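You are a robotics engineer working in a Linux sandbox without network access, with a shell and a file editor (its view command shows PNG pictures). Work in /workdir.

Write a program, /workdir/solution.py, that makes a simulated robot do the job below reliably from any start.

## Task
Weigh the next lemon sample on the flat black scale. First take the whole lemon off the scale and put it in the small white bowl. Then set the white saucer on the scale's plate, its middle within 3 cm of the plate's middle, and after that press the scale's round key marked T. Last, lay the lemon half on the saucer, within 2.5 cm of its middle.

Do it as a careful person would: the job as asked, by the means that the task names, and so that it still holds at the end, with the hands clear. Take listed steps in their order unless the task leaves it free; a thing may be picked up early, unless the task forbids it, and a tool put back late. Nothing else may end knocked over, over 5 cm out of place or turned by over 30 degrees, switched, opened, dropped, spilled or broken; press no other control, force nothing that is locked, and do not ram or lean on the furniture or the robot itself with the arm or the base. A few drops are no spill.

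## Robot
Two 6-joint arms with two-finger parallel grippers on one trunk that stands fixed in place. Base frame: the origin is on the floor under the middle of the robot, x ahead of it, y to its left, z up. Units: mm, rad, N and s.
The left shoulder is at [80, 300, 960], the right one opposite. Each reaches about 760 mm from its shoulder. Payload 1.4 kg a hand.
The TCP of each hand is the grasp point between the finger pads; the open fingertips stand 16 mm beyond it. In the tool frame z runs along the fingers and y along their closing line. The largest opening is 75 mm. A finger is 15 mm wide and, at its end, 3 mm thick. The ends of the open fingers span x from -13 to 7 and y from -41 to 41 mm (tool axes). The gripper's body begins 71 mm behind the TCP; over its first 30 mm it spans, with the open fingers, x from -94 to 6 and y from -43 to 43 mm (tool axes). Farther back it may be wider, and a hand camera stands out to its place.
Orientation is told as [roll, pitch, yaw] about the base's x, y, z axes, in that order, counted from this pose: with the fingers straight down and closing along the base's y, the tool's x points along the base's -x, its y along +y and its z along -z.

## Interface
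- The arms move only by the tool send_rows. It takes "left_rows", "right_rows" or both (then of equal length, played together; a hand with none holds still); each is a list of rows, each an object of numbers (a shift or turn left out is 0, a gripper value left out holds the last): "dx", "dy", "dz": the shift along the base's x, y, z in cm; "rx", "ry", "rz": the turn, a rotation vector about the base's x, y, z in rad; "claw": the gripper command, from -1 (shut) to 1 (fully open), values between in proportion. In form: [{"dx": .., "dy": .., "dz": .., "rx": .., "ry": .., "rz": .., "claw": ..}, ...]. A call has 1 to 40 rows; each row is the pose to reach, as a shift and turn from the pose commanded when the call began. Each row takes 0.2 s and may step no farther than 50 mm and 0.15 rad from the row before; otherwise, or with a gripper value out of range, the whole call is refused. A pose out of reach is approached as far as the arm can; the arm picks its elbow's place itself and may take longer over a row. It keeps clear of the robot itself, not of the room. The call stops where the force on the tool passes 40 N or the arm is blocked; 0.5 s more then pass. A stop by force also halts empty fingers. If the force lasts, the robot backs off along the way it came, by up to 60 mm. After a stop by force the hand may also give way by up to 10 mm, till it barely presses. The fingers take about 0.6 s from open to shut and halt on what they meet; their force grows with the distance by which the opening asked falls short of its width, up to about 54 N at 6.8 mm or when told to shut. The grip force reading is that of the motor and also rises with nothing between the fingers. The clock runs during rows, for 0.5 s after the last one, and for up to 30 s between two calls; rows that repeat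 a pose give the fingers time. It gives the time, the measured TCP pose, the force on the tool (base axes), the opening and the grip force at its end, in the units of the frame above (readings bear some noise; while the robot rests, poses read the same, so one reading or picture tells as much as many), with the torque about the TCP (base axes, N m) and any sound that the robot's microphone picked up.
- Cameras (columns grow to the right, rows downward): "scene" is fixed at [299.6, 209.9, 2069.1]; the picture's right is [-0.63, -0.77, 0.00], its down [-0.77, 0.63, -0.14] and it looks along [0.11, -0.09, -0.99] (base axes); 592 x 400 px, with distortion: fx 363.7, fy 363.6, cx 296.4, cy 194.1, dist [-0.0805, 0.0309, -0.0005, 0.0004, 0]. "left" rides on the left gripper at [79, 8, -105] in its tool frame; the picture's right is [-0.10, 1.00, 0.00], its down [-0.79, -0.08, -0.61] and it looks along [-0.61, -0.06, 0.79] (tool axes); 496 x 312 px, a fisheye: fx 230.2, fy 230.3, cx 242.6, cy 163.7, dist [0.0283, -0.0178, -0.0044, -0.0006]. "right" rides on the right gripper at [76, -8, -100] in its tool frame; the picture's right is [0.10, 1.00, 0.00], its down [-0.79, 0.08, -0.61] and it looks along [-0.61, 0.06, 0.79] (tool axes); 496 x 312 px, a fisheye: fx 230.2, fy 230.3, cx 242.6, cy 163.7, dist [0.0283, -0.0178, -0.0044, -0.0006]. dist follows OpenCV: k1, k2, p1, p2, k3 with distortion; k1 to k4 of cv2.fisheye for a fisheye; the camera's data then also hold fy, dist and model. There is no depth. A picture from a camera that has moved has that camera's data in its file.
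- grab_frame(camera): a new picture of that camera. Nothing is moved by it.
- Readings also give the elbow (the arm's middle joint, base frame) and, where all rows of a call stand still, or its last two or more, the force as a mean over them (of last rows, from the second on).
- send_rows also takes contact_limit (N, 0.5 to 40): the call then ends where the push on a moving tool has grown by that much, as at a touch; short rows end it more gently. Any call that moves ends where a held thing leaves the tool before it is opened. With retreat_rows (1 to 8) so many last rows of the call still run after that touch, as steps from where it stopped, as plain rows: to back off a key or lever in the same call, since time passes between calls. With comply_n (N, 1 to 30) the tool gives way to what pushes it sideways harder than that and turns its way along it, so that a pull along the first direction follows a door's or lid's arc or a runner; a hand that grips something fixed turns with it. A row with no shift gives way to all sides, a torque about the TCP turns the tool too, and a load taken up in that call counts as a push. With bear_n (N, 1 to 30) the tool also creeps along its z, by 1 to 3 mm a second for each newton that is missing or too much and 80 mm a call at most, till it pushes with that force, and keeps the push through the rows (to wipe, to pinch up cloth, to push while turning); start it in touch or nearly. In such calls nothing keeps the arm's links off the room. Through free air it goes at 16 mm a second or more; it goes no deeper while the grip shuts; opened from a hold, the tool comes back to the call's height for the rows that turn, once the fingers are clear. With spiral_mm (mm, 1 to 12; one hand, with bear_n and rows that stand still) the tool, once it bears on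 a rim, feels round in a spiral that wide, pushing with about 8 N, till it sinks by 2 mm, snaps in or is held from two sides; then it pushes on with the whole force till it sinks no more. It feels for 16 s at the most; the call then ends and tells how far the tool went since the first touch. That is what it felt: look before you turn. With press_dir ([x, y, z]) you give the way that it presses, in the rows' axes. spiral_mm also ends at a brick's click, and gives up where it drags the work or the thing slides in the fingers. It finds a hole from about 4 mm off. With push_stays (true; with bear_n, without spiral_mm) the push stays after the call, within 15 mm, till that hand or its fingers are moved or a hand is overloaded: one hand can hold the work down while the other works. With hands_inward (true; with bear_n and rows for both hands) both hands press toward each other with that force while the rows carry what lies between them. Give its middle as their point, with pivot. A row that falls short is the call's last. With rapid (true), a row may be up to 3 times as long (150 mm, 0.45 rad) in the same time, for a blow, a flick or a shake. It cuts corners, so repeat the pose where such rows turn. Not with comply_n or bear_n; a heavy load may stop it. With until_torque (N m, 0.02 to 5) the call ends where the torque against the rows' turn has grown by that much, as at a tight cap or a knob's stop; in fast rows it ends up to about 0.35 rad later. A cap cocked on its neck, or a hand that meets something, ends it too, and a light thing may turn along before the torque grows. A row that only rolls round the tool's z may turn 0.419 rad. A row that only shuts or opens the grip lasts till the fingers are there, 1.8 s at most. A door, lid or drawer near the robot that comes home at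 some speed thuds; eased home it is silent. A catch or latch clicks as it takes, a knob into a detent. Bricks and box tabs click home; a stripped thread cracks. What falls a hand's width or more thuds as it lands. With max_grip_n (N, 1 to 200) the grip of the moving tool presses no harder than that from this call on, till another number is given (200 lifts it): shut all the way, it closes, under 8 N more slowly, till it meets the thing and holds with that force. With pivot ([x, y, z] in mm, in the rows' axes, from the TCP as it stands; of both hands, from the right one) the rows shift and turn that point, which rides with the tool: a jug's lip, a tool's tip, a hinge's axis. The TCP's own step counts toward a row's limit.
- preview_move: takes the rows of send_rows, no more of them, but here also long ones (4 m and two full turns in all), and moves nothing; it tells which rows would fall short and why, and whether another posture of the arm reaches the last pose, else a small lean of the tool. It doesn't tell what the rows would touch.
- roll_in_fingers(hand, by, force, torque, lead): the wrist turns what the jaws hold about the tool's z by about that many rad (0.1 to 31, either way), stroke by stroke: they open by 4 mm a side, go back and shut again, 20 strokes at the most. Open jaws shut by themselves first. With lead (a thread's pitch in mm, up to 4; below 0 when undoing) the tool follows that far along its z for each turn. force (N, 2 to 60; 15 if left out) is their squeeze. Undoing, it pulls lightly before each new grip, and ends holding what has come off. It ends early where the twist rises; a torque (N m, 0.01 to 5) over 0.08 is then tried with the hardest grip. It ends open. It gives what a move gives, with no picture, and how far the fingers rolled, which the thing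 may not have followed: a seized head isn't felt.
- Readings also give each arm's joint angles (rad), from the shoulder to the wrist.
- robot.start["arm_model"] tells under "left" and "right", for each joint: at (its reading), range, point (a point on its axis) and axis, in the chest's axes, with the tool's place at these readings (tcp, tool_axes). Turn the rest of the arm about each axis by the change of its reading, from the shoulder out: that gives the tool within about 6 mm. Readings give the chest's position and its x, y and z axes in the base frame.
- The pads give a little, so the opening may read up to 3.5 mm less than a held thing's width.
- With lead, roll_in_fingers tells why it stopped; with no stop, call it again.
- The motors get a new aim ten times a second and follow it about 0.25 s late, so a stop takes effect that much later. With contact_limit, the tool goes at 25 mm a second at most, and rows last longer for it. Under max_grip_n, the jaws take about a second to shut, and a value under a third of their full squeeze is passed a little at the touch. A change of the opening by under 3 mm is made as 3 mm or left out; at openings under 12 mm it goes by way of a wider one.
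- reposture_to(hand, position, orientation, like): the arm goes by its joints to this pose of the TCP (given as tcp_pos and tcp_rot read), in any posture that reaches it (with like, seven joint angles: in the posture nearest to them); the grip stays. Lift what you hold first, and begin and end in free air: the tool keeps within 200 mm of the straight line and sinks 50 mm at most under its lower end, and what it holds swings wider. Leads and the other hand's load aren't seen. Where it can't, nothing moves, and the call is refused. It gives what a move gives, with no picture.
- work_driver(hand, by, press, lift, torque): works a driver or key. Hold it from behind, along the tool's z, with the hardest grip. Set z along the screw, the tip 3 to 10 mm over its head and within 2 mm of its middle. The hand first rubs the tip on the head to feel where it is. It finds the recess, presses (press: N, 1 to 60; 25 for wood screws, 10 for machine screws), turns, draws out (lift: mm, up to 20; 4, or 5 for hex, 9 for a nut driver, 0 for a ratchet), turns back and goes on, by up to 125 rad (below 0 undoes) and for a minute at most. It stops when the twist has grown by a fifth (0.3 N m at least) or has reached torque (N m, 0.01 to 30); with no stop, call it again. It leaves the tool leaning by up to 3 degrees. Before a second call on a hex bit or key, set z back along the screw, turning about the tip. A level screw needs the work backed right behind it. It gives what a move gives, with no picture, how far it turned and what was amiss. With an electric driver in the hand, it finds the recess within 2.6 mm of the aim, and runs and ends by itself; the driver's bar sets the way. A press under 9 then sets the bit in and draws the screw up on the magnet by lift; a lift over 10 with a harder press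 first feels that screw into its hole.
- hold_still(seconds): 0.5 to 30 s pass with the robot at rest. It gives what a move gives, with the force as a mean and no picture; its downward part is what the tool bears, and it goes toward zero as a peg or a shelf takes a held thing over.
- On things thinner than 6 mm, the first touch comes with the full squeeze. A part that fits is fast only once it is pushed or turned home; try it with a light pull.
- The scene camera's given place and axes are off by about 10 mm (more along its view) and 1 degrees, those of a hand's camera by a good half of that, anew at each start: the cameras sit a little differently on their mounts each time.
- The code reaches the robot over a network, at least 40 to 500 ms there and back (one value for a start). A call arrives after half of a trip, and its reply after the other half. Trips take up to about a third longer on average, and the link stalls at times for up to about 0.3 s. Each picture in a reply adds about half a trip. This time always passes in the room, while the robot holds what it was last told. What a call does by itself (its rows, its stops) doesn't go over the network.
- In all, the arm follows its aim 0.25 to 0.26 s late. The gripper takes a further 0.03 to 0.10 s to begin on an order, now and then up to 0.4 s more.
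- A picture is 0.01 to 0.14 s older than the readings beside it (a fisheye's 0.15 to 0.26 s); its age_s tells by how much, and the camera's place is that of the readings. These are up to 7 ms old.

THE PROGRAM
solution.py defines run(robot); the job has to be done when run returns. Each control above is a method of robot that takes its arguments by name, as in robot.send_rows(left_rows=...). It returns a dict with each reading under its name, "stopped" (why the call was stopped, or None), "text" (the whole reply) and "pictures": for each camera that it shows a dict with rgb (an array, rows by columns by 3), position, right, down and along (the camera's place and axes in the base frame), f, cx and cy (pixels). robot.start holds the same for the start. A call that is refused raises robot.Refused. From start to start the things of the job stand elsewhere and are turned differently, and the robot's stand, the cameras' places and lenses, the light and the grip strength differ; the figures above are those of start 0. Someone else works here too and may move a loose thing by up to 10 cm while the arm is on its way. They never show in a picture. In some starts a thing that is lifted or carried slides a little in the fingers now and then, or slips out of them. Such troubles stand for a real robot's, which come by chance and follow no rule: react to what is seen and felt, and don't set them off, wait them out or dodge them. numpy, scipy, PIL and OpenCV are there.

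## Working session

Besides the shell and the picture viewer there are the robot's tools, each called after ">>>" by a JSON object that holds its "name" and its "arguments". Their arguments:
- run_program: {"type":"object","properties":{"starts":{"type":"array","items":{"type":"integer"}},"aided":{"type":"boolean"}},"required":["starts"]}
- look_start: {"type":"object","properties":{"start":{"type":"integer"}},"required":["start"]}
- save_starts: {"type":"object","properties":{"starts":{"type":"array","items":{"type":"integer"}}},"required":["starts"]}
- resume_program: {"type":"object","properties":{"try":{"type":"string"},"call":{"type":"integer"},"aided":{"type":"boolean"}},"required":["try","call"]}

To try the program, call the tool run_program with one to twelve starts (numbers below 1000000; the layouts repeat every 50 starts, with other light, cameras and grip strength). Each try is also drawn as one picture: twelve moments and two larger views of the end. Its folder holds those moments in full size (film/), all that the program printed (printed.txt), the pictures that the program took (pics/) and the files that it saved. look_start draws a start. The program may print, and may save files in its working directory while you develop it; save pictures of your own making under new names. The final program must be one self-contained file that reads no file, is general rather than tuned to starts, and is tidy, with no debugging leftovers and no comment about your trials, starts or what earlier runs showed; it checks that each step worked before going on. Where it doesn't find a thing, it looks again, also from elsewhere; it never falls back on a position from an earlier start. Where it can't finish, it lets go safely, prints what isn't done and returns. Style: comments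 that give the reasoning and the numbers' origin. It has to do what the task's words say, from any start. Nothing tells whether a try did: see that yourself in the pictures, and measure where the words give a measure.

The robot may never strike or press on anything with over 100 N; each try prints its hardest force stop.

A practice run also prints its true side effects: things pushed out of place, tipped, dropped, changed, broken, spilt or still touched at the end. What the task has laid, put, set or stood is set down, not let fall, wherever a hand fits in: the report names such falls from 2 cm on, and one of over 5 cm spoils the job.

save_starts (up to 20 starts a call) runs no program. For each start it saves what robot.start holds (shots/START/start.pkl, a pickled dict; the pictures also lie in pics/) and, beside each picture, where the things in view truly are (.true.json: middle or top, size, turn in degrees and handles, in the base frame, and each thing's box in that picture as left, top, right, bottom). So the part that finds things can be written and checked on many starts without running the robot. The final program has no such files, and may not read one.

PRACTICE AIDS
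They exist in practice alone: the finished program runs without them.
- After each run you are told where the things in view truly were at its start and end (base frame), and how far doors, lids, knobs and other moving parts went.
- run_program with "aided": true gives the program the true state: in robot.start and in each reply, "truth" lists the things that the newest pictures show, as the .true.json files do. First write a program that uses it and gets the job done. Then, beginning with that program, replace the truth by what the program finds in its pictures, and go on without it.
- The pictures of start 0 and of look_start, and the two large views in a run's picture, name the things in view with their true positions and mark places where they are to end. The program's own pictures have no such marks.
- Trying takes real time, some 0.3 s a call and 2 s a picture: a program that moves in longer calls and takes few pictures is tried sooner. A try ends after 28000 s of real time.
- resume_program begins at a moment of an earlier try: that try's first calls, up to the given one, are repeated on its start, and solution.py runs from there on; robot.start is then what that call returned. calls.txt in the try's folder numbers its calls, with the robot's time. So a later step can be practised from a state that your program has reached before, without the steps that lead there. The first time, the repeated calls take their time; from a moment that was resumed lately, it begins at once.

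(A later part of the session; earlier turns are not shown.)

```bash
cd /workdir; cat src/p1_geometry.py src/p2_vision.py
```

```text
"""Weigh a lemon half: whole lemon into the bowl, saucer onto the scale, tare, half onto the saucer.

The cameras and the arms' readings are all off by more than a grasp allows, so the program fits
the things' outlines in every picture and feeds the fits into one Kalman filter. That filter holds
where the things are and how each arm and the scene camera err. Grasps are chosen by search over
hand orientations, since the things stand near the end of the arms' reach. The job is a loop that
looks, then does the first step that does not hold yet; so a slip or a moved thing is simply redone.

Units are mm, rad and N. A pose is (position, 3x3 axes).
"""
from collections import namedtuple

import cv2
import numpy as np
from scipy.spatial.transform import Rotation

DEG = np.pi / 180
UP = np.array([0.0, 0.0, 1.0])
HANDS = ("left", "right")


class Setback(Exception):
    """A step went wrong in a way that a fresh look and another attempt may mend."""


def unit(v):
    return v / np.maximum(np.linalg.norm(v, axis=-1, keepdims=True), 1e-9)


def turn(rotvec):
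    return Rotation.from_rotvec(rotvec).as_matrix()


def turn_of(axes):
    return Rotation.from_matrix(axes).as_rotvec()


def level(v):
    """The horizontal part of v."""
    return v * [1.0, 1.0, 0.0]


def slope(sine):
    return np.arcsin(np.clip(np.abs(sine), 0.0, 1.0))


def excess(value, limit):
    return np.maximum(value - limit, 0.0)


def grid(*axes):
    return np.stack(np.meshgrid(*axes, indexing="ij"), -1).reshape(-1, len(axes))


def apply(axes, vectors):
    return np.einsum("...ij,...j->...i", axes, vectors)


# ---------------------------------------------------------------------------------------------
# Arm kinematics. Lengths and ranges are those of robot.start["arm_model"]. Joints, in order:
# yaw, shoulder, elbow, wrist pitch, wrist side swing, roll; the same signs serve for both arms.
# ---------------------------------------------------------------------------------------------
ARM_BASE = {"left": np.array([60.0, 300.0, 960.0]), "right": np.array([60.0, -300.0, 960.0])}
SHOULDER_OUT, UPPER_ARM, FOREARM, WRIST, TOOL_LENGTH, TOOL_OFFSET = 20.0, 264.0, 252.2, 73.9, 166.5, 43.7
ELBOW_STRAIGHT = 0.2402
JOINT_LOW = np.array([-2.58, -1.536, 0.035, -1.536, -1.536, -2.059])
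JOINT_HIGH = np.array([2.58, 2.059, 3.054, 1.536, 1.536, 2.059])
FINGERS_DOWN = np.diag([-1.0, 1.0, -1.0])
OPEN = 75.0


def arm_chain(hand, joints):
    """The shoulder, elbow, wrist, the tool's root and the TCP, and the tool's axes."""
    yaw, shoulder, elbow, pitch, side, roll = np.moveaxis(np.asarray(joints)[..., None], -2, 0)
    out = np.concatenate([np.cos(yaw), np.sin(yaw), 0 * yaw], -1)

    def heading(angle):
        return np.sin(angle) * out + np.cos(angle) * UP

    total = shoulder + elbow + pitch
    z = np.cos(side) * heading(total) + np.sin(side) * np.cross(UP, out)
    unrolled = heading(total + np.pi / 2)
    x = np.cos(roll) * unrolled + np.sin(roll) * np.cross(z, unrolled)
    links = [ARM_BASE[hand] + SHOULDER_OUT * out, UPPER_ARM * heading(shoulder),
             FOREARM * heading(shoulder + elbow - ELBOW_STRAIGHT), WRIST * heading(total),
             TOOL_LENGTH * z + TOOL_OFFSET * x]
    return np.cumsum(links, axis=0), np.stack([x, np.cross(z, x), z], -1)


def forward(hand, joints):
    points, axes = arm_chain(hand, joints)
    return points[-1], axes


def inverse(hand, position, axes):
    """Elbow-up joints for a pose; beyond reach the elbow comes out straight."""
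    x, z = axes[..., 0], axes[..., 2]
    root = position - TOOL_LENGTH * z - TOOL_OFFSET * x - ARM_BASE[hand]
    yaw = np.arctan2(root[..., 1], root[..., 0])
    cos, sin = np.cos(yaw), np.sin(yaw)
    side = np.arcsin(np.clip(z[..., 1] * cos - z[..., 0] * sin, -1, 1))
    total = np.arctan2(z[..., 0] * cos + z[..., 1] * sin, z[..., 2]) % (2 * np.pi)
    out = np.hypot(root[..., 0], root[..., 1]) - SHOULDER_OUT - WRIST * np.sin(total)
    up = root[..., 2] - WRIST * np.cos(total)
    bend = np.arccos(np.clip((out**2 + up**2 - UPPER_ARM**2 - FOREARM**2) / (2 * UPPER_ARM * FOREARM), -1, 1))
    shoulder = np.arctan2(out, up) - np.arctan2(FOREARM * np.sin(bend), UPPER_ARM + FOREARM * np.cos(bend))
    elbow = bend + ELBOW_STRAIGHT
    unrolled = np.stack([np.cos(total) * cos, np.cos(total) * sin, -np.sin(total)], -1)
    roll = np.arctan2(np.sum(np.cross(unrolled, x) * z, -1), np.sum(unrolled * x, -1))
    return np.stack([yaw, shoulder, elbow, total - shoulder - elbow, side, roll], -1)


def leaning(azimuth, tilt, roll=0.0):
    """Tool axes with the fingers tilted from straight down toward an azimuth, then rolled."""
    angles = np.stack(np.broadcast_arrays(azimuth, -np.asarray(tilt), -np.asarray(roll)), -1)
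    return Rotation.from_euler("ZYZ", angles).as_matrix() @ FINGERS_DOWN


def azimuth_from(hand, point):
    away = point - ARM_BASE[hand]
    return np.arctan2(away[..., 1], away[..., 0])


def read_pose(reading, hand):
    axes = Rotation.from_euler("xyz", reading[hand + "_tcp_rot"]).as_matrix() @ FINGERS_DOWN
    return np.array(reading[hand + "_tcp_pos"], float), axes


# The gripper as balls (x, y, z, radius) in the tool frame, from the stated spans and from side
# views of it. A finger's y counts from its inner face. The last three are the camera and its stick.
FINGER_BALLS = np.array([(5, 1.5, 14, 1.5), (-5, 1.5, 13, 1.5), (-12, 2, 6, 2), (6, 2, 3, 2), (5, 3, -9, 3),
                         (-23, 3, -8, 3), (4, 5, -22, 5), (-35, 5, -24, 5), (2, 9, -38, 7), (-50, 8, -42, 7),
                         (2, 17, -57, 7), (-42, 17, -58, 7), (-88, 17, -58, 7)], float)
BODY_BALLS = np.array([(0, 37, -78, 8), (0, -37, -78, 8), (-88, 37, -78, 8), (-88, -37, -78, 8),
                       (-44, 0, -100, 33), (-44, 0, -140, 31), (-44, 0, -180, 33),
                       (30, 0, -123, 6), (60, 0, -120, 6), (88, 0, -115, 20)], float)
FINGERTIP = np.array([6.5, 0.0, 15.5])


def gripper_balls(opening):
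    finger = FINGER_BALLS + [0, opening / 2, 0, 0]
    return np.vstack([finger, finger * [1, -1, 1, 1], BODY_BALLS])


# ---------------------------------------------------------------------------------------------
# The things. Their sizes were measured in hand-camera pictures. The counter's top is put at a
# fixed height of the filter's frame; the robot's height against it is estimated.
# ---------------------------------------------------------------------------------------------
COUNTER = 920.0


def revolved(profile, count):
    """Points on the rings (radius, z) about the z axis."""
    angle = np.linspace(0, 2 * np.pi, count, endpoint=False)
    return np.vstack([np.c_[r * np.cos(angle), r * np.sin(angle), np.full(count, z)][:count if r else 1]
                      for r, z in profile])


# A way in which a thing can lie, in degrees: the tilt of its z axis, how much that varies, and how
# far off it may be let go for a planning cost of 1.
Rest = namedtuple("Rest", "tilt sway askew")
UPRIGHT = Rest(0, 0.7, 5)


class Shape:
    """A round thing: its hull, the lit part of that for outlines, and for distances a core line with a skin.

    A dish also has a floor, the height at which things rest in it, within a radius of its middle.
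    """

    least_support = 0.62  # the share of its outline that has to show as edges; the rest may be in shade

    def __init__(self, colour, hull, core, skin, rests=(UPRIGHT,), lit_from=-np.inf, floor=None, hollow=0.0):
        self.colour, self.skin, self.rests, self.floor, self.hollow = colour, skin, rests, floor, hollow
        self.mouth = revolved([(hull[-1][0] - 4, hull[-1][1])], 24)
        self.points = revolved(hull, 48)
        self.lit = self.points[self.points[:, 2] >= lit_from]
        self.core = np.array(core, float)
        self.radius = np.linalg.norm(self.points[:, :2], axis=1).max()
        self.balls = np.pad(revolved(core, 12), ((0, 0), (0, 1)), constant_values=skin)

    def distance(self, points):
        flat = np.stack([np.hypot(points[..., 0], points[..., 1]), points[..., 2]], -1)
        nearest = np.inf
        for a, b in zip(self.core, self.core[1:]):
            along = np.clip((flat - a) @ (b - a) / np.sum((b - a) ** 2), 0, 1)
            nearest = np.minimum(nearest, np.linalg.norm(flat - a - along[..., None] * (b - a), axis=-1))
        return nearest - self.skin


class ScaleShape:
    """Black on a black counter, the scale is known by its lit display, whose middle is its origin.

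    x runs from the display toward the plate, y to the left, and the plate is at z = 0.
    """

    colour, radius, height, rests = "white", 85.0, 18.0, (UPRIGHT._replace(sway=0.1),)
    least_support = 0.85  # the display is never in shade, and a lamp's glare has edges of its own
    points = lit = grid([-12.3, 12.3], [-30.3, 30.3], [0.0])
    plate = np.array([104.0, 0.0, 0.0])
    key = np.array([0.0, -55.0, 3.0])
    middle, half_size = np.array([86.0, 0.0]), np.array([110.0, 85.0])

    def beside(self, points):
        return (np.abs(points[..., :2] - self.middle) - self.half_size).max(-1)

    def distance(self, points):
        beside, above = self.beside(points), points[..., 2]
        body = np.hypot(excess(beside, 0), excess(above, 0)) + np.minimum(np.maximum(beside, above), 0)
        return np.minimum(body, np.linalg.norm(points - self.key + 7 * UP, axis=-1) - 11)


# A fruit's origin is its middle and z runs to its tip; a dish's origin is under the middle of its foot.
LEMON_RINGS = [(r, z * end) for r, z in [(28.8, 6), (26.9, 17), (21.4, 28), (11.8, 36), (5.5, 40)] for end in (-1, 1)]
HALF_RINGS = [(28.1, -18.5), (27.7, -10.5), (25.6, -3), (21.5, 4.8), (14.6, 11.5), (7.8, 16.5), (3, 18.5)]
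HALF_GRIP = -6.5  # along z: below its centre of mass, where its wall is still steep
SCALE = ScaleShape()
SHAPES = {
    "lemon": Shape("yellow", LEMON_RINGS, [(0, -14), (0, 14)], 29, rests=[Rest(90, 4, 15)]),
    # The half lies on its cut face or, after a tumble, on its rind, with its centre of mass lowest.
    "half": Shape("yellow", HALF_RINGS, [(0, 7.5), (12, 0.5), (17, -6.5), (0, -6.5)], 12,
                  rests=[Rest(0, 0.7, 7), Rest(135, 5, 20)]),
    "bowl": Shape("white", [(19, 0), (31.2, 6), (40.5, 13), (44.6, 22), (47, 32), (49.8, 41), (49, 43)],
                  [(0, 4), (17, 4), (29, 8), (38, 15), (42, 24), (47, 41)], 3, floor=5.0, hollow=35.0),
    # The saucer's underside is as dark as the counter, so its outline is that of its rim.
    "saucer": Shape("white", [(33, 0), (71.2, 16), (75, 18), (74, 20)], [(0, 4), (33, 4), (72, 17)], 3,
                    lit_from=17, floor=6.5, hollow=65.0),
    "scale": SCALE,
}


def lying(rest, yaw):
    return turn(yaw * UP) @ turn([0, rest.tilt * DEG, 0])


def tilt_of(axis):
    return np.arccos(np.clip(axis[..., 2], -1, 1))


def nearest_rest(name, axes):
    return min(SHAPES[name].rests, key=lambda rest: abs(rest.tilt * DEG - tilt_of(axes[:, 2])))


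def depth_below_origin(name, axis_up):
    """How far a thing's lowest point lies under its origin, given the upward part of its z axis."""
    points = SHAPES[name].points[::12]
    axis_up = np.asarray(axis_up)[..., None]
    radii = np.hypot(points[:, 0], points[:, 1])
    return (radii * np.sqrt(excess(1, axis_up**2)) - points[:, 2] * axis_up).max(-1)


# ---------------------------------------------------------------------------------------------
# Fitting outlines in one picture. All of this works in the camera's frame.
# ---------------------------------------------------------------------------------------------
OUTLINE_POINTS = 56
# Ranges of the edge search in pixels, round by round: it narrows as the fit closes in.
SEARCH_RANGES = (5.0, 4.0, 3.0, 2.5, 2.0, 2.0)
# A step of this many grey levels over two pixels is an edge: several times the pictures' grain.
EDGE_STEP = 14.0

# change is the shift and turn from the expected pose, information its inverse covariance from
# the edges alone, seen the share of the outline in view, support the share of that which has an edge.
Fit = namedtuple("Fit", "change information seen support")


def sample(image, pixels):
    flat = pixels.reshape(-1, pixels.shape[-2], 2).astype(np.float32)
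    parts = [cv2.remap(image, part, None, cv2.INTER_LINEAR)
             for part in np.array_split(flat, len(flat) // 30000 + 1)]  # remap takes under 2**15 rows
    return np.concatenate(parts).reshape(pixels.shape[:-1] + image.shape[2:])


class View:
    """A picture with its lens, its colour channels and a mask of where it shows the room."""

    def __init__(self, camera, picture):
        self.camera, self.lens = camera, picture
        self.rgb = rgb = picture["rgb"].astype(np.float32)
        self.channel = {"yellow": (rgb[..., 0] + rgb[..., 1]) / 2 - rgb[..., 2],
                        "white": rgb.min(2), "dark": 255 - rgb.max(2)}
        self.gradient = {}
        for colour, image in self.channel.items():
            soft = cv2.GaussianBlur(image, (0, 0), 1.2)
            rise = np.dstack([cv2.Sobel(soft, -1, 1, 0), cv2.Sobel(soft, -1, 0, 1)]) / 8
            # Saturated, so that a faint edge counts nearly as much as a glaring one, but grain does not.
            self.gradient[colour] = rise / (np.linalg.norm(rise, axis=2, keepdims=True) + 6)
        rows, columns = np.indices(rgb.shape[:2])
        self.mask = np.zeros(rgb.shape[:2], np.float32)
        self.mask[3:-3, 3:-3] = 1
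        if picture.get("model") == "fisheye":  # its image circle ends 62 degrees off the axis
            self.mask[np.hypot(columns - picture["cx"], rows - picture["cy"]) > 1.05 * picture["f"]] = 0

    def project(self, points):
        lens, k = self.lens, self.lens["dist"]
        x, y, z = points[..., 0], points[..., 1], points[..., 2]
        if lens.get("model") == "fisheye":
            radius = np.hypot(x, y) + 1e-9
            angle = np.minimum(np.arctan2(radius, z), 1.4)  # the polynomial folds back farther out
            a2 = angle**2
            gain = angle * (1 + a2 * (k[0] + a2 * (k[1] + a2 * (k[2] + a2 * k[3])))) / radius
            u, v = x * gain, y * gain
        else:
            x, y = x / np.maximum(z, 1), y / np.maximum(z, 1)
            r2 = x * x + y * y
            gain = 1 + r2 * (k[0] + r2 * (k[1] + r2 * k[4]))
            u = x * gain + 2 * k[2] * x * y + k[3] * (r2 + 2 * x * x)
            v = y * gain + 2 * k[3] * x * y + k[2] * (r2 + 2 * y * y)
        return np.stack([lens["f"] * u + lens["cx"], lens["fy"] * v + lens["cy"]], -1)

    def blank(self, mask, points, border):
        """Blank the convex hull of points in mask."""
        points = points[unit(points)[:, 2] > 0.2]
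        if len(points) >= 3:
            hull = cv2.convexHull(np.clip(self.project(points), -2000, 2000).round().astype(np.int32))
            cv2.fillConvexPoly(mask, hull, 0)
            cv2.polylines(mask, [hull], True, 0, 2 * border)

    def has_colour(self, colour, pixels):
        red, green, blue = np.moveaxis(sample(self.rgb, pixels), -1, 0)
        if colour == "white":
            return blue > np.maximum(70, 0.55 * np.maximum(red, green))
        # Orange card and wood have less green than a lit lemon, and more blue than a shaded one.
        hue = np.where(green > 0.68 * red, blue < 0.5 * green, (green > 0.55 * red) & (blue < 0.2 * green))
        pulp = (green > 0.85 * red) & (blue < 0.66 * green)
        return (hue | pulp) & (green > 45) & (green < 1.2 * red)

    def normals(self, points, tangents):
        along = unit(self.project(points + 0.2 * tangents) - self.project(points))
        return along[:, ::-1] * [1, -1]


def hull_outline(body):
    """A function that gives points and tangents along the silhouette of the convex body at a pose."""
    def outline(position, axes):
        points = position + body @ axes.T
        ray = unit(points.mean(0))
        across = unit(np.cross([0.0, 1.0, 0.0], ray))
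        flat = np.c_[points @ across, points @ np.cross(ray, across)] / np.maximum(points @ ray, 1)[:, None]
        loop = cv2.convexHull(flat.astype(np.float32), returnPoints=False)[:, 0]
        loop = np.r_[loop, loop[0]]
        run = np.r_[0, np.cumsum(np.linalg.norm(np.diff(flat[loop], axis=0), axis=1) + 1e-9)]
        at = (np.arange(OUTLINE_POINTS) + 0.5) / OUTLINE_POINTS * run[-1]
        side = np.searchsorted(run, at) - 1
        start, step = points[loop[side]], points[loop[side + 1]] - points[loop[side]]
        return start + step * ((at - run[side]) / np.diff(run)[side])[:, None], unit(step)
    return outline


# The edges that a finger shows its own camera (tool frame, y from the inner face), triangulated
# from pictures at several openings: the outer edge up to the tip, the tip, and the inner edge.
FINGER_EDGES = ([(8.4, 15.7, -36), (8.7, 9.3, -22), (7.7, 5.4, -8), (8.2, 3.4, 4), (8.1, 1.9, 11)],
                [(6.5, 2.1, 15.5), (6.5, 0.9, 15.5)],
                [(-6.3, 0.1, 14), (-12.8, 0, 7), (-27.2, 0.7, -10), (-36, 1.3, -20)])


def finger_outline(opening):
    """Like hull_outline, for both fingers; the origin is FINGERTIP, between the two tips."""
    points, tangents = [], []
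    for side in (-1, 1):
        for edge in FINGER_EDGES:
            corners = (np.array(edge) + [0, opening / 2, 0]) * [1, side, 1] - FINGERTIP
            for a, b in zip(corners, corners[1:]):
                points += [a + (b - a) * t for t in (0.125, 0.375, 0.625, 0.875)]
                tangents += [-side * unit(b - a)] * 4
    return lambda position, axes: (position + points @ axes.T, tangents @ axes.T)


def coarse_shift(view, mask, colour, outline, pose, covariance):
    """The shift, within 3.5 sigma, that lays the outline on the most edges; and its score."""
    points, tangents = outline(*pose)
    normals = view.normals(points, tangents)
    middle = points.mean(0)
    ray, distance = unit(middle), np.linalg.norm(middle)
    size = np.linalg.norm(points - middle, axis=1).mean() / distance
    # Pixels per mm: a shift along the ray moves the outline only by the change of its size.
    pixels = view.lens["f"] / distance * (np.eye(3) - (1 - size) * np.outer(ray, ray))
    variances, directions = np.linalg.eigh(pixels @ covariance[:3, :3] @ pixels)
    sigmas = np.sqrt(np.maximum(variances, 1e-6))
    reach = np.minimum(3.5 * sigmas, 75)
    pitch = max(1.5, np.cbrt(np.prod(2 * reach) / 40000))  # coarser for a thing right before the lens
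    steps = grid(*[pitch * np.arange(-n, n + 1) for n in (reach / pitch).astype(int)])
    strain = np.sum((steps / sigmas) ** 2, 1)
    steps, strain = steps[strain < 3.5**2], strain[strain < 3.5**2]
    shifts = steps @ directions.T @ np.linalg.inv(pixels)
    at = view.project(points.astype(np.float32) + shifts[:, None].astype(np.float32))
    edge = np.maximum(-np.sum(sample(view.gradient[colour], at) * normals, -1), 0)
    # Clutter scores about 0.2 a point, so hidden points are left neutral at that.
    score = np.mean((edge - 0.2) * sample(mask, at), 1) - 0.004 * strain
    return shifts[score.argmax()], score.max()


def fit_outline(view, mask, colour, outline, pose, covariance):
    """Fit a pose to the picture's edges, held to the expected pose by its covariance."""
    change = np.r_[coarse_shift(view, mask, colour, outline, pose, covariance)[0], 0, 0, 0]
    prior, image = np.linalg.inv(covariance), view.channel[colour]
    for reach in SEARCH_RANGES:
        position = pose[0] + change[:3]
        points, tangents = outline(position, turn(change[3:]) @ pose[1])
        pixels, normals = view.project(points), view.normals(points, tangents)
        offsets = np.arange(-reach, reach + 0.1, 0.25)
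        line, across = pixels[:, None] + normals[:, None] * offsets[:, None], normals[:, None]
        drop = sample(image, line - across) - sample(image, line + across)
        top = np.maximum(drop - 0.85 * drop.max(1, keepdims=True), 0) + 1e-9
        miss = top @ offsets / top.sum(1)
        seen = sample(mask, pixels[None])[0] > 0.9
        found = seen & (drop.max(1) > EDGE_STEP) & (np.abs(miss) < reach - 0.4)
        rate = np.stack([np.sum((view.project(points + 0.1 * e) - pixels) * normals, 1) for e in np.eye(3)], 1) / 0.1
        jacobian = np.c_[rate, np.cross(points - position, rate)]
        # The shapes are good to about 0.5 mm and the edges to 0.3 px, but neighbouring points err
        # together, so each counts as three times worse.
        error = np.hypot(0.3, 0.5 * np.linalg.norm(rate, axis=1))
        weight = found / (3 * error) ** 2 / (1 + (miss / np.maximum(error, reach - 1.5)) ** 2)
        information = jacobian.T @ (jacobian * weight[:, None])
        change = np.linalg.solve(information + prior, jacobian.T @ (weight * (miss + jacobian @ change)))
    close = found & (np.abs(miss) < 0.4 + 1.5 * error)
    return Fit(change, information, seen.mean(), close.sum() / max(seen.sum(), 1))


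def convincing(fit, least_support):
    """Enough of the outline is in view, and enough of that lies on edges."""
    return fit.seen >= 0.3 and fit.support >= least_support and fit.seen * fit.support >= 0.27
```

```bash
cd /workdir; cat src/p3_world.py
```

```text
# ---------------------------------------------------------------------------------------------
# What is known of the room and of the robot's own errors
# ---------------------------------------------------------------------------------------------
# Spreads, from the stated errors. An arm errs by steady joint offsets, mostly at the wrist, which
# leave the TCP within some mm in the usual posture; what is left is play that changes as it moves.
SCENE_ERROR = np.array([8, 8, 15, 0.7 * DEG, 0.7 * DEG, 0.8 * DEG])
JOINT_ERROR = np.array([1, 1, 1, 3, 2.5, 3]) * DEG
TCP_ERROR, HEIGHT_ERROR = 6.0, 12.0
PLAY = np.array([1.8, 1.8, 1.8, 0.45 * DEG, 0.45 * DEG, 0.45 * DEG])
MOUNT_ERROR = np.array([5, 5, 8, 0.4 * DEG, 0.4 * DEG, 0.4 * DEG])
USUAL_JOINTS = np.array([0.0, 0.3, 1.5, 1.2, 0.0, 0.0])
# Nothing farther than this from both arms' bases can be worked on.
WORK_RADIUS = 800.0
# Others move a thing by 100 mm at most; with a margin, that is where it is looked for.
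MOVED_RADIUS = 150.0


def spread(sideways, height, tilt, yaw):
    return np.array([sideways, sideways, height, tilt * DEG, tilt * DEG, yaw * DEG])


def pose_change(pose, reference):
    return np.r_[pose[0] - reference[0], turn_of(pose[1] @ reference[1].T)]


def changed(pose, change):
    return pose[0] + change[:3], turn(change[3:]) @ pose[1]


def compose(frame, pose):
    return frame[0] + frame[1] @ pose[0], frame[1] @ pose[1]


def within(frame, pose):
    return (pose[0] - frame[0]) @ frame[1], frame[1].T @ pose[1]


def camera_of(picture):
    axes = Rotation.from_matrix(np.stack([picture["right"], picture["down"], picture["along"]], 1)).as_matrix()
    return np.array(picture["position"], float), axes


class World:
    """A Kalman filter over the things' poses and the errors of the scene camera and the arms."""

    def __init__(self, start):
        sizes = {"scene": 6, **{hand: 9 for hand in HANDS}, **{hand + " play": 6 for hand in HANDS},
                 **{name: 6 for name in SHAPES}}
        ends = np.cumsum(list(sizes.values()))
        self.slot = {key: np.arange(end - size, end) for (key, size), end in zip(sizes.items(), ends)}
        self.state = np.zeros(ends[-1])
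        self.scene = camera_of(start["pictures"]["scene"])
        self.mount = {hand: within(read_pose(start, hand), camera_of(start["pictures"][hand])) for hand in HANDS}
        self.anchor = {}  # thing -> the pose from which its state counts; in the tool frame while held
        self.holder = {}  # thing -> hand
        self.home = {}  # thing -> where it last stood on the bare counter
        self.joints, self.opening, self.squeeze = {}, {}, {}
        self.note(start)
        self.last_view = dict(self.joints)

        root = np.zeros((ends[-1], ends[-1] + 1))  # the last column: the robot's height, common to all
        root[np.ix_(self.slot["scene"], self.slot["scene"])] = np.diag(SCENE_ERROR)
        root[self.slot["scene"][:3], -1] = HEIGHT_ERROR * self.scene[1][2]
        for hand in HANDS:
            offsets, shift, play = self.slot[hand][:6], self.slot[hand][6:], self.slot[hand + " play"]
            moved = forward(hand, USUAL_JOINTS + np.diag(JOINT_ERROR))[0] - forward(hand, USUAL_JOINTS)[0]
            root[offsets, offsets], root[shift, shift], root[play, play] = JOINT_ERROR, TCP_ERROR, PLAY
            root[np.ix_(shift, offsets)] = -moved.T
            root[shift[2], -1] = HEIGHT_ERROR
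        self.covariance = root @ root.T

    def note(self, reading):
        for hand in HANDS:
            self.joints[hand] = inverse(hand, *read_pose(reading, hand))
            self.opening[hand], self.squeeze[hand] = reading[hand + "_finger_gap"], reading[hand + "_grasp_force"]

    # -- poses

    def tool(self, hand, joints=None):
        """The tool's true pose at the joints as the motors read them."""
        error, play = self.state[self.slot[hand]], self.state[self.slot[hand + " play"]]
        position, axes = forward(hand, (self.joints[hand] if joints is None else joints) + error[:6])
        return position + error[6:] + play[:3], turn(play[3:]) @ axes

    def joints_for(self, hand, position, axes):
        """The joint readings at which the tool truly has this pose, and the elbow's least bend there."""
        error, play = self.state[self.slot[hand]], self.state[self.slot[hand + " play"]]
        true = inverse(hand, position - error[6:] - play[:3], turn(-play[3:]) @ axes)
        return true - error[:6], true[..., 2] - max(error[2], 0) - ELBOW_STRAIGHT

    def camera(self, camera):
        if camera in HANDS:
            return compose(self.tool(camera), self.mount[camera])
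        error = self.state[self.slot["scene"]]
        return compose(self.scene, (error[:3], turn(error[3:])))

    def own_pose(self, name):
        return changed(self.anchor[name], self.state[self.slot[name]])

    def pose(self, name):
        own = self.own_pose(name)
        return compose(self.tool(self.holder[name]), own) if name in self.holder else own

    def place(self, name, local=(0.0, 0.0, 0.0)):
        position, axes = self.pose(name)
        return position + axes @ local

    def local(self, name, points):
        position, axes = self.pose(name)
        return (points - position) @ axes

    def standing(self):
        return [name for name in self.anchor if name not in self.holder]

    def held_by(self, hand):
        return next((name for name, holder in self.holder.items() if holder == hand), None)

    def dish_under(self, name, point):
        """The dish in which a piece of fruit at this point lies, or over which it is held; else None."""
        dishes = [dish for dish in ("bowl", "saucer") if name in ("lemon", "half") and dish in self.standing()]
        return next((dish for dish in dishes if np.linalg.norm(level(point - self.place(dish))) < SHAPES[dish].hollow), None)

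    def floor_under(self, name, point):
        """The height of what would carry that thing at this point, and how sure that height is."""
        dish = self.dish_under(name, point)
        if dish:
            return self.place(dish)[2] + SHAPES[dish].floor, 4.0
        if name == "scale":
            return COUNTER + SCALE.height, 0.3
        if "scale" not in self.anchor:
            return COUNTER + SCALE.height / 2, SCALE.height / 2
        beside = SCALE.beside(self.local("scale", point))
        astride = -20 < beside < SHAPES[name].radius - 5 if name == "saucer" else abs(beside) < 12
        return COUNTER + SCALE.height * (beside < 0), 10.0 if astride else 0.5

    def resting(self, name, point, axes, sideways=0.0, yaw=0.0):
        """The pose into which a thing settles from this one, and its spread."""
        rest = nearest_rest(name, axes)
        heading = axes[:, 2 if rest.tilt else 0]
        floor, doubt = self.floor_under(name, point)
        depth = 0 if name == "scale" else depth_below_origin(name, np.cos(rest.tilt * DEG))
        pose = level(point) + (floor + depth) * UP, lying(rest, np.arctan2(heading[1], heading[0]))
        # Where the floor is unsure it is curved or stepped, and the thing may lean.
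        return pose, spread(sideways, doubt, min(rest.sway * max(doubt / 1.3, 1), 12), yaw)

    # -- the filter

    def reset(self, name, pose, sigmas, holder=None):
        slot = self.slot[name]
        self.holder.pop(name, None)
        if holder:
            self.holder[name] = holder
        self.anchor[name], self.state[slot] = pose, 0
        self.covariance[slot], self.covariance[:, slot] = 0, 0
        self.loosen(name, sigmas)

    def loosen(self, key, sigmas):
        self.covariance[self.slot[key], self.slot[key]] += np.square(sigmas)

    def take(self, name, hand, grip):
        """The closing fingers have drawn the thing to their middle, and turned it a little."""
        position, axes = grip
        if name == "saucer":  # its wall now lies along the fingers
            wall = turn(20 * DEG * unit(np.cross(axes[:, 2], [0, 0, 1]))) @ axes[:, 2]
            twist = turn(np.cross(wall, [0, np.sign(wall[1]), 0]))
            position, axes = twist @ position, twist @ axes
        else:
            position = position - [0, position[1] + (HALF_GRIP * axes[1, 2] if name == "half" else 0), 0]
        self.reset(name, (position, axes), np.r_[[3] * 3, [4 * DEG] * 3], hand)

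    def set_down(self, name, doubt):
        """The thing has left the fingers and rests within about doubt of where it was."""
        self.reset(name, *self.resting(name, *self.pose(name), doubt, 8))

    def try_pose(self, view, name, pose, sigmas, least_support=0.0):
        """Put a thing at this pose if the view bears it out."""
        before = self.state.copy(), self.covariance.copy(), dict(self.anchor)
        self.reset(name, pose, sigmas, self.holder.get(name))
        if self.sight(view, name, least_support) == "seen":
            return True
        self.state, self.covariance, self.anchor = before
        return False

    def expected(self, camera, name):
        """A thing's pose in a camera's frame, its rates by the state, and its covariance."""
        pose = within(self.camera(camera), self.pose(name))
        rates, state = np.zeros((6, len(self.state))), self.state
        for part in {camera, name, self.holder.get(name, name)}:
            for index in np.r_[self.slot[part], self.slot.get(part + " play", [])].astype(int):
                self.state = state.copy()
                self.state[index] += 1e-4
                rates[:, index] = pose_change(within(self.camera(camera), self.pose(name)), pose) / 1e-4
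        self.state = state
        return pose, rates, rates @ self.covariance @ rates.T + np.diag(spread(0.3, 0.3, 0.1, 0.1) ** 2)

    def new_view(self, camera, picture):
        """Wrap a picture and mask the robot in it."""
        view = View(camera, picture)
        eye, axes = self.camera(camera)
        for hand in HANDS:
            position, tool = self.tool(hand)
            balls = gripper_balls(self.opening[hand])
            corners = balls[:, None, :3] + balls[:, None, 3:] * np.vstack([np.eye(3), -np.eye(3)])
            fingers = len(FINGER_BALLS)
            parts = [corners[:7], corners[6:fingers], corners[fingers:fingers + 7], corners[fingers + 6:2 * fingers],
                     corners[np.r_[fingers - 3:fingers, 2 * fingers - 3:len(balls) - 3]]]
            parts = [position + part.reshape(-1, 3) @ tool.T for part in parts]
            if hand != camera:
                chain = arm_chain(hand, self.joints[hand])[0][:4, None] + grid(*[[-38, 38]] * 3)
                parts += [np.vstack(chain[i:i + 2]) for i in range(3)]
            for part in parts:
                view.blank(view.mask, (part - eye) @ axes, 3)
            # The play is drawn anew as the arm moves: it is mostly forgotten after 150 mm.
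            step = pose_change(forward(hand, self.joints[hand]), forward(hand, self.last_view[hand]))
            kept = np.exp(-(np.linalg.norm(step[:3]) + 100 * np.linalg.norm(step[3:])) / 150)
            slot = self.slot[hand + " play"]
            self.state[slot] *= kept
            self.covariance[slot] *= kept
            self.covariance[:, slot] *= kept
            self.loosen(hand + " play", PLAY * np.sqrt(1.01 - kept**2))
            self.last_view[hand] = self.joints[hand]
        return view

    def mask_for(self, view, name, pose):
        """The view's mask, less the things that are in front of a thing at this pose."""
        mask, camera = view.mask.copy(), self.camera(view.camera)
        distance = np.linalg.norm(pose[0] + pose[1] @ SHAPES[name].points.mean(0))
        dish = self.dish_under(name, compose(camera, pose)[0])
        for other in set(self.anchor) - {name, "scale"}:
            position, axes = within(camera, self.pose(other))
            points = position + SHAPES[other].points[::3] @ axes.T
            if other == dish:  # the fruit shows through its mouth and over it, but not through its near wall
                wall, mouth = np.ones_like(mask), np.ones_like(mask)
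                view.blank(wall, points, 2)
                if position @ axes[:, 2] < -SHAPES[dish].mouth[0, 2]:  # the camera is above the rim
                    view.blank(mouth, position + SHAPES[dish].mouth @ axes.T, 1)
                mask *= np.maximum(wall, 1 - mouth)
            elif np.linalg.norm(points.mean(0)) < distance or self.dish_under(other, self.place(other)) == name:
                view.blank(mask, points, 2)
        return mask

    def sight(self, view, name, least_support=0.0):
        """Update from a thing's outline near its expected place.

        Gives "seen", "hidden", "unclear" (its colour is there, but it is shaded or shifted) or "missing".
        """
        shape = SHAPES[name]
        pose, rates, covariance = self.expected(view.camera, name)
        if unit(pose[0])[2] < 0.4:
            return "hidden"
        mask, outline = self.mask_for(view, name, pose), hull_outline(shape.lit)
        in_view = sample(mask, view.project(outline(*pose)[0])[None]).mean()
        if in_view < 0.2:
            return "hidden"
        fit = fit_outline(view, mask, shape.colour, outline, pose, covariance)
        prior = np.linalg.inv(covariance)
        far_off = fit.change @ prior @ fit.change > 30  # chi-square of 6, 1 in 25000
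        if far_off or not convincing(fit, max(least_support, shape.least_support)):
            if in_view < 0.55:
                return "hidden"
            return "unclear" if self.filled(view, mask, name, pose) > 0.5 else "missing"
        gain, target = self.covariance @ rates.T @ prior, changed(pose, fit.change)
        for _ in range(3):  # repeated, as the errors are large enough to be nonlinear
            self.state += gain @ pose_change(target, within(self.camera(view.camera), self.pose(name)))
        self.covariance -= gain @ (covariance - np.linalg.inv(prior + fit.information)) @ gain.T
        self.covariance = (self.covariance + self.covariance.T) / 2
        self.note_homes()
        return "seen"

    def track(self, view, name):
        """Like sight, for a thing that may have been nudged or have slid in the fingers."""
        before = self.covariance.copy()
        # The wider the search, the likelier a chance fit; so more of the outline has to bear it out.
        for moved, least_support in ((1.3, 0.0), (5, 0.8), (10, 0.85)):
            self.loosen(name, moved * (spread(1, 1, 1.2, 1.2) if name in self.holder else spread(1, 0, 0, 0.4)))
            result = self.sight(view, name, least_support)
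            if result == "seen":
                break
            self.covariance = before.copy()
        return result

    def track_held(self, view, name):
        """Fruit that has slid far also swings about the line between the pads, its far side downward."""
        if self.track(view, name) in ("seen", "hidden") or name == "saucer":
            return
        (position, axes), tool = self.own_pose(name), self.tool(self.holder[name])[1]
        down = -tool[2]
        pivot = np.array([0, np.sign(down[0]), 0])
        for angle in (30, 60, 90, 120):
            swung = position + 10 * down, turn(angle * DEG * pivot) @ axes
            if self.try_pose(view, name, swung, np.r_[9, 3, 9, np.array([8, 10, 8]) * DEG], 0.85):
                return

    def note_homes(self):
        if "scale" in self.anchor:
            places = {name: self.place(name) for name in self.standing()}
            self.home.update({name: at for name, at in places.items() if SCALE.beside(self.local("scale", at)) > 0})

    def calibrate_mount(self, hand, picture):
        """Place a hand's camera by its own fingers; this needs something bright behind them."""
        view = View(hand, picture)
        tips = within(self.mount[hand], (FINGERTIP, np.eye(3)))
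        fit = fit_outline(view, view.mask, "dark", finger_outline(self.opening[hand]), tips, np.diag(MOUNT_ERROR**2))
        if fit.support < 0.8:
            return False
        position, axes = changed(tips, fit.change)
        self.mount[hand] = FINGERTIP - position @ axes, axes.T
        return True

    # -- finding a thing whose place is not known

    def guesses(self, view, name, rest, area):
        """Rough poses in the camera's frame, wherever the thing's colour shows; best first, with covariances."""
        shape, camera = SHAPES[name], self.camera(view.camera)
        spots = grid(np.arange(-100, 900, 6.0), np.arange(-1100, 1100, 6.0), [COUNTER + 20])
        keep = np.min([np.linalg.norm(spots - ARM_BASE[hand], axis=1) for hand in HANDS], 0) < WORK_RADIUS
        if area:
            keep &= np.linalg.norm(level(spots - area[0]), axis=1) < area[1]
        spots = spots[keep]
        pixels = view.project((spots - camera[0]) @ camera[1])[:, None]
        spots = spots[(view.has_colour(shape.colour, pixels) & (sample(view.mask, pixels) > 0.5))[:, 0]]
        # The display and the lemon look the same after half a turn, and an upright thing after any.
        cell, period, step = (24, 180, 12) if name == "scale" else (36, {0: 2, 90: 180}.get(rest.tilt, 360), 30)
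        into, outline, found = np.kron(np.eye(2), camera[1].T), hull_outline(shape.lit), []
        for spot in np.unique(np.round(spots / cell), axis=0) * cell:
            for yaw in np.arange(0, period, step) * DEG:
                pose, sigmas = self.resting(name, spot, lying(rest, yaw), cell / 3.5, min(period, step) / 2)
                # A few mm more for the camera's own error, which shows in the thing's size.
                covariance = into @ np.diag(sigmas**2 + spread(0, 6, 0.7, 0) ** 2) @ into.T
                position, axes = within(camera, pose)
                shift, score = coarse_shift(view, view.mask, shape.colour, outline, (position, axes), covariance)
                found.append((score, (position + shift, axes), covariance))
        return [guess[1:] for guess in sorted(found, key=lambda guess: -guess[0])]

    def search(self, view, name, area=None):
        """Look for a thing all over the counter, or within area = (point, radius); first as it usually lies."""
        return any(self.search_lying(view, name, rest, area) for rest in SHAPES[name].rests)

    def search_lying(self, view, name, rest, area):
        shape, fits = SHAPES[name], []
        for pose, covariance in self.guesses(view, name, rest, area)[:14]:
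            mask = self.mask_for(view, name, pose)
            fit = fit_outline(view, mask, shape.colour, hull_outline(shape.lit), pose, covariance)
            pose = changed(pose, fit.change)
            if convincing(fit, max(0.75, shape.least_support)) and self.plausible(view, name, pose):
                fits.append((fit.support * np.sqrt(fit.seen), pose))
        if not fits:
            return False
        position, axes = compose(self.camera(view.camera), max(fits, key=lambda fit: fit[0])[1])
        if name == "scale":
            contrast = self.key_contrast(view, (position, axes))
            if abs(contrast) < 30:  # grey levels; a T in plain view gives 40 to 200
                return False
            axes = turn(np.pi * UP * (contrast < 0)) @ axes
        return self.try_pose(view, name, *self.resting(name, position, axes, 15, 15 if rest.tilt else 6))

    def find(self, view, name):
        """See a thing where it was, else near there; the lemon may also have rolled anywhere."""
        if name not in self.anchor:
            under_lemon = name == "scale" and "lemon" in self.anchor
            return self.search(view, name, (self.place("lemon"), 200) if under_lemon else None)
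        result = self.track(view, name)
        if result == "missing" or result == "unclear" and name != "scale":  # an unclear display is in glare
            near = self.place(name), MOVED_RADIUS
            return self.search(view, name, near) or name == "lemon" and self.search(view, name)
        return result == "seen"

    def plausible(self, view, name, pose):
        """The outline is filled with the thing's colour and is not that of a thing known already."""
        middle = compose(self.camera(view.camera), pose)[0]
        twins = [other for other in self.standing() if other != name and SHAPES[other].colour == SHAPES[name].colour
                 and np.linalg.norm(level(self.place(other) - middle)) < 40]
        return not twins and self.filled(view, self.mask_for(view, name, pose), name, pose) > 0.55

    def filled(self, view, mask, name, pose):
        """The share of a band inside the outline that has the thing's colour; a third may be in deep shade."""
        points = hull_outline(SHAPES[name].lit)(*pose)[0]
        band = view.project(points.mean(0) + 0.7 * (points - points.mean(0)))[None]
        shown = sample(mask, band) > 0.5
        lit = shown & (sample(view.channel["dark"], band) < 180)
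        return view.has_colour(SHAPES[name].colour, band)[shown].sum() / max(lit.sum(), shown.sum() * 2 / 3, 1)

    # -- reading the scale's face

    def scale_patch(self, view, pose, xs, ys):
        """Brightness and visibility on a grid of the scale's face."""
        position, axes = within(self.camera(view.camera), pose)
        pixels = view.project(position + grid(xs, ys, [0.0]) @ axes.T).reshape(len(xs), len(ys), 2)
        return sample(view.channel["white"], pixels), sample(self.mask_for(view, "scale", (position, axes)), pixels)

    def key_contrast(self, view, pose):
        """Above zero if the white T is right of the display, as it must be, rather than left of it."""
        steps = np.arange(-10, 10.1, 2)
        right, left = (self.scale_patch(view, pose, steps, steps + y)[0] for y in (SCALE.key[1], -SCALE.key[1]))
        return (right.max() - np.median(right)) - (left.max() - np.median(left))

    def text_width(self, view):
        """How wide the writing on the display is, or None if the display is not in plain view."""
        across = np.arange(-26, 26.1, 1)
        brightness, shown = self.scale_patch(view, self.pose("scale"), np.arange(-8, 8.1, 1), across)
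        ink = (brightness < 0.6 * np.percentile(brightness, 80)).sum(0) >= 2
        return np.ptp(across[ink]) if shown.min() > 0.5 and ink.any() else None
```

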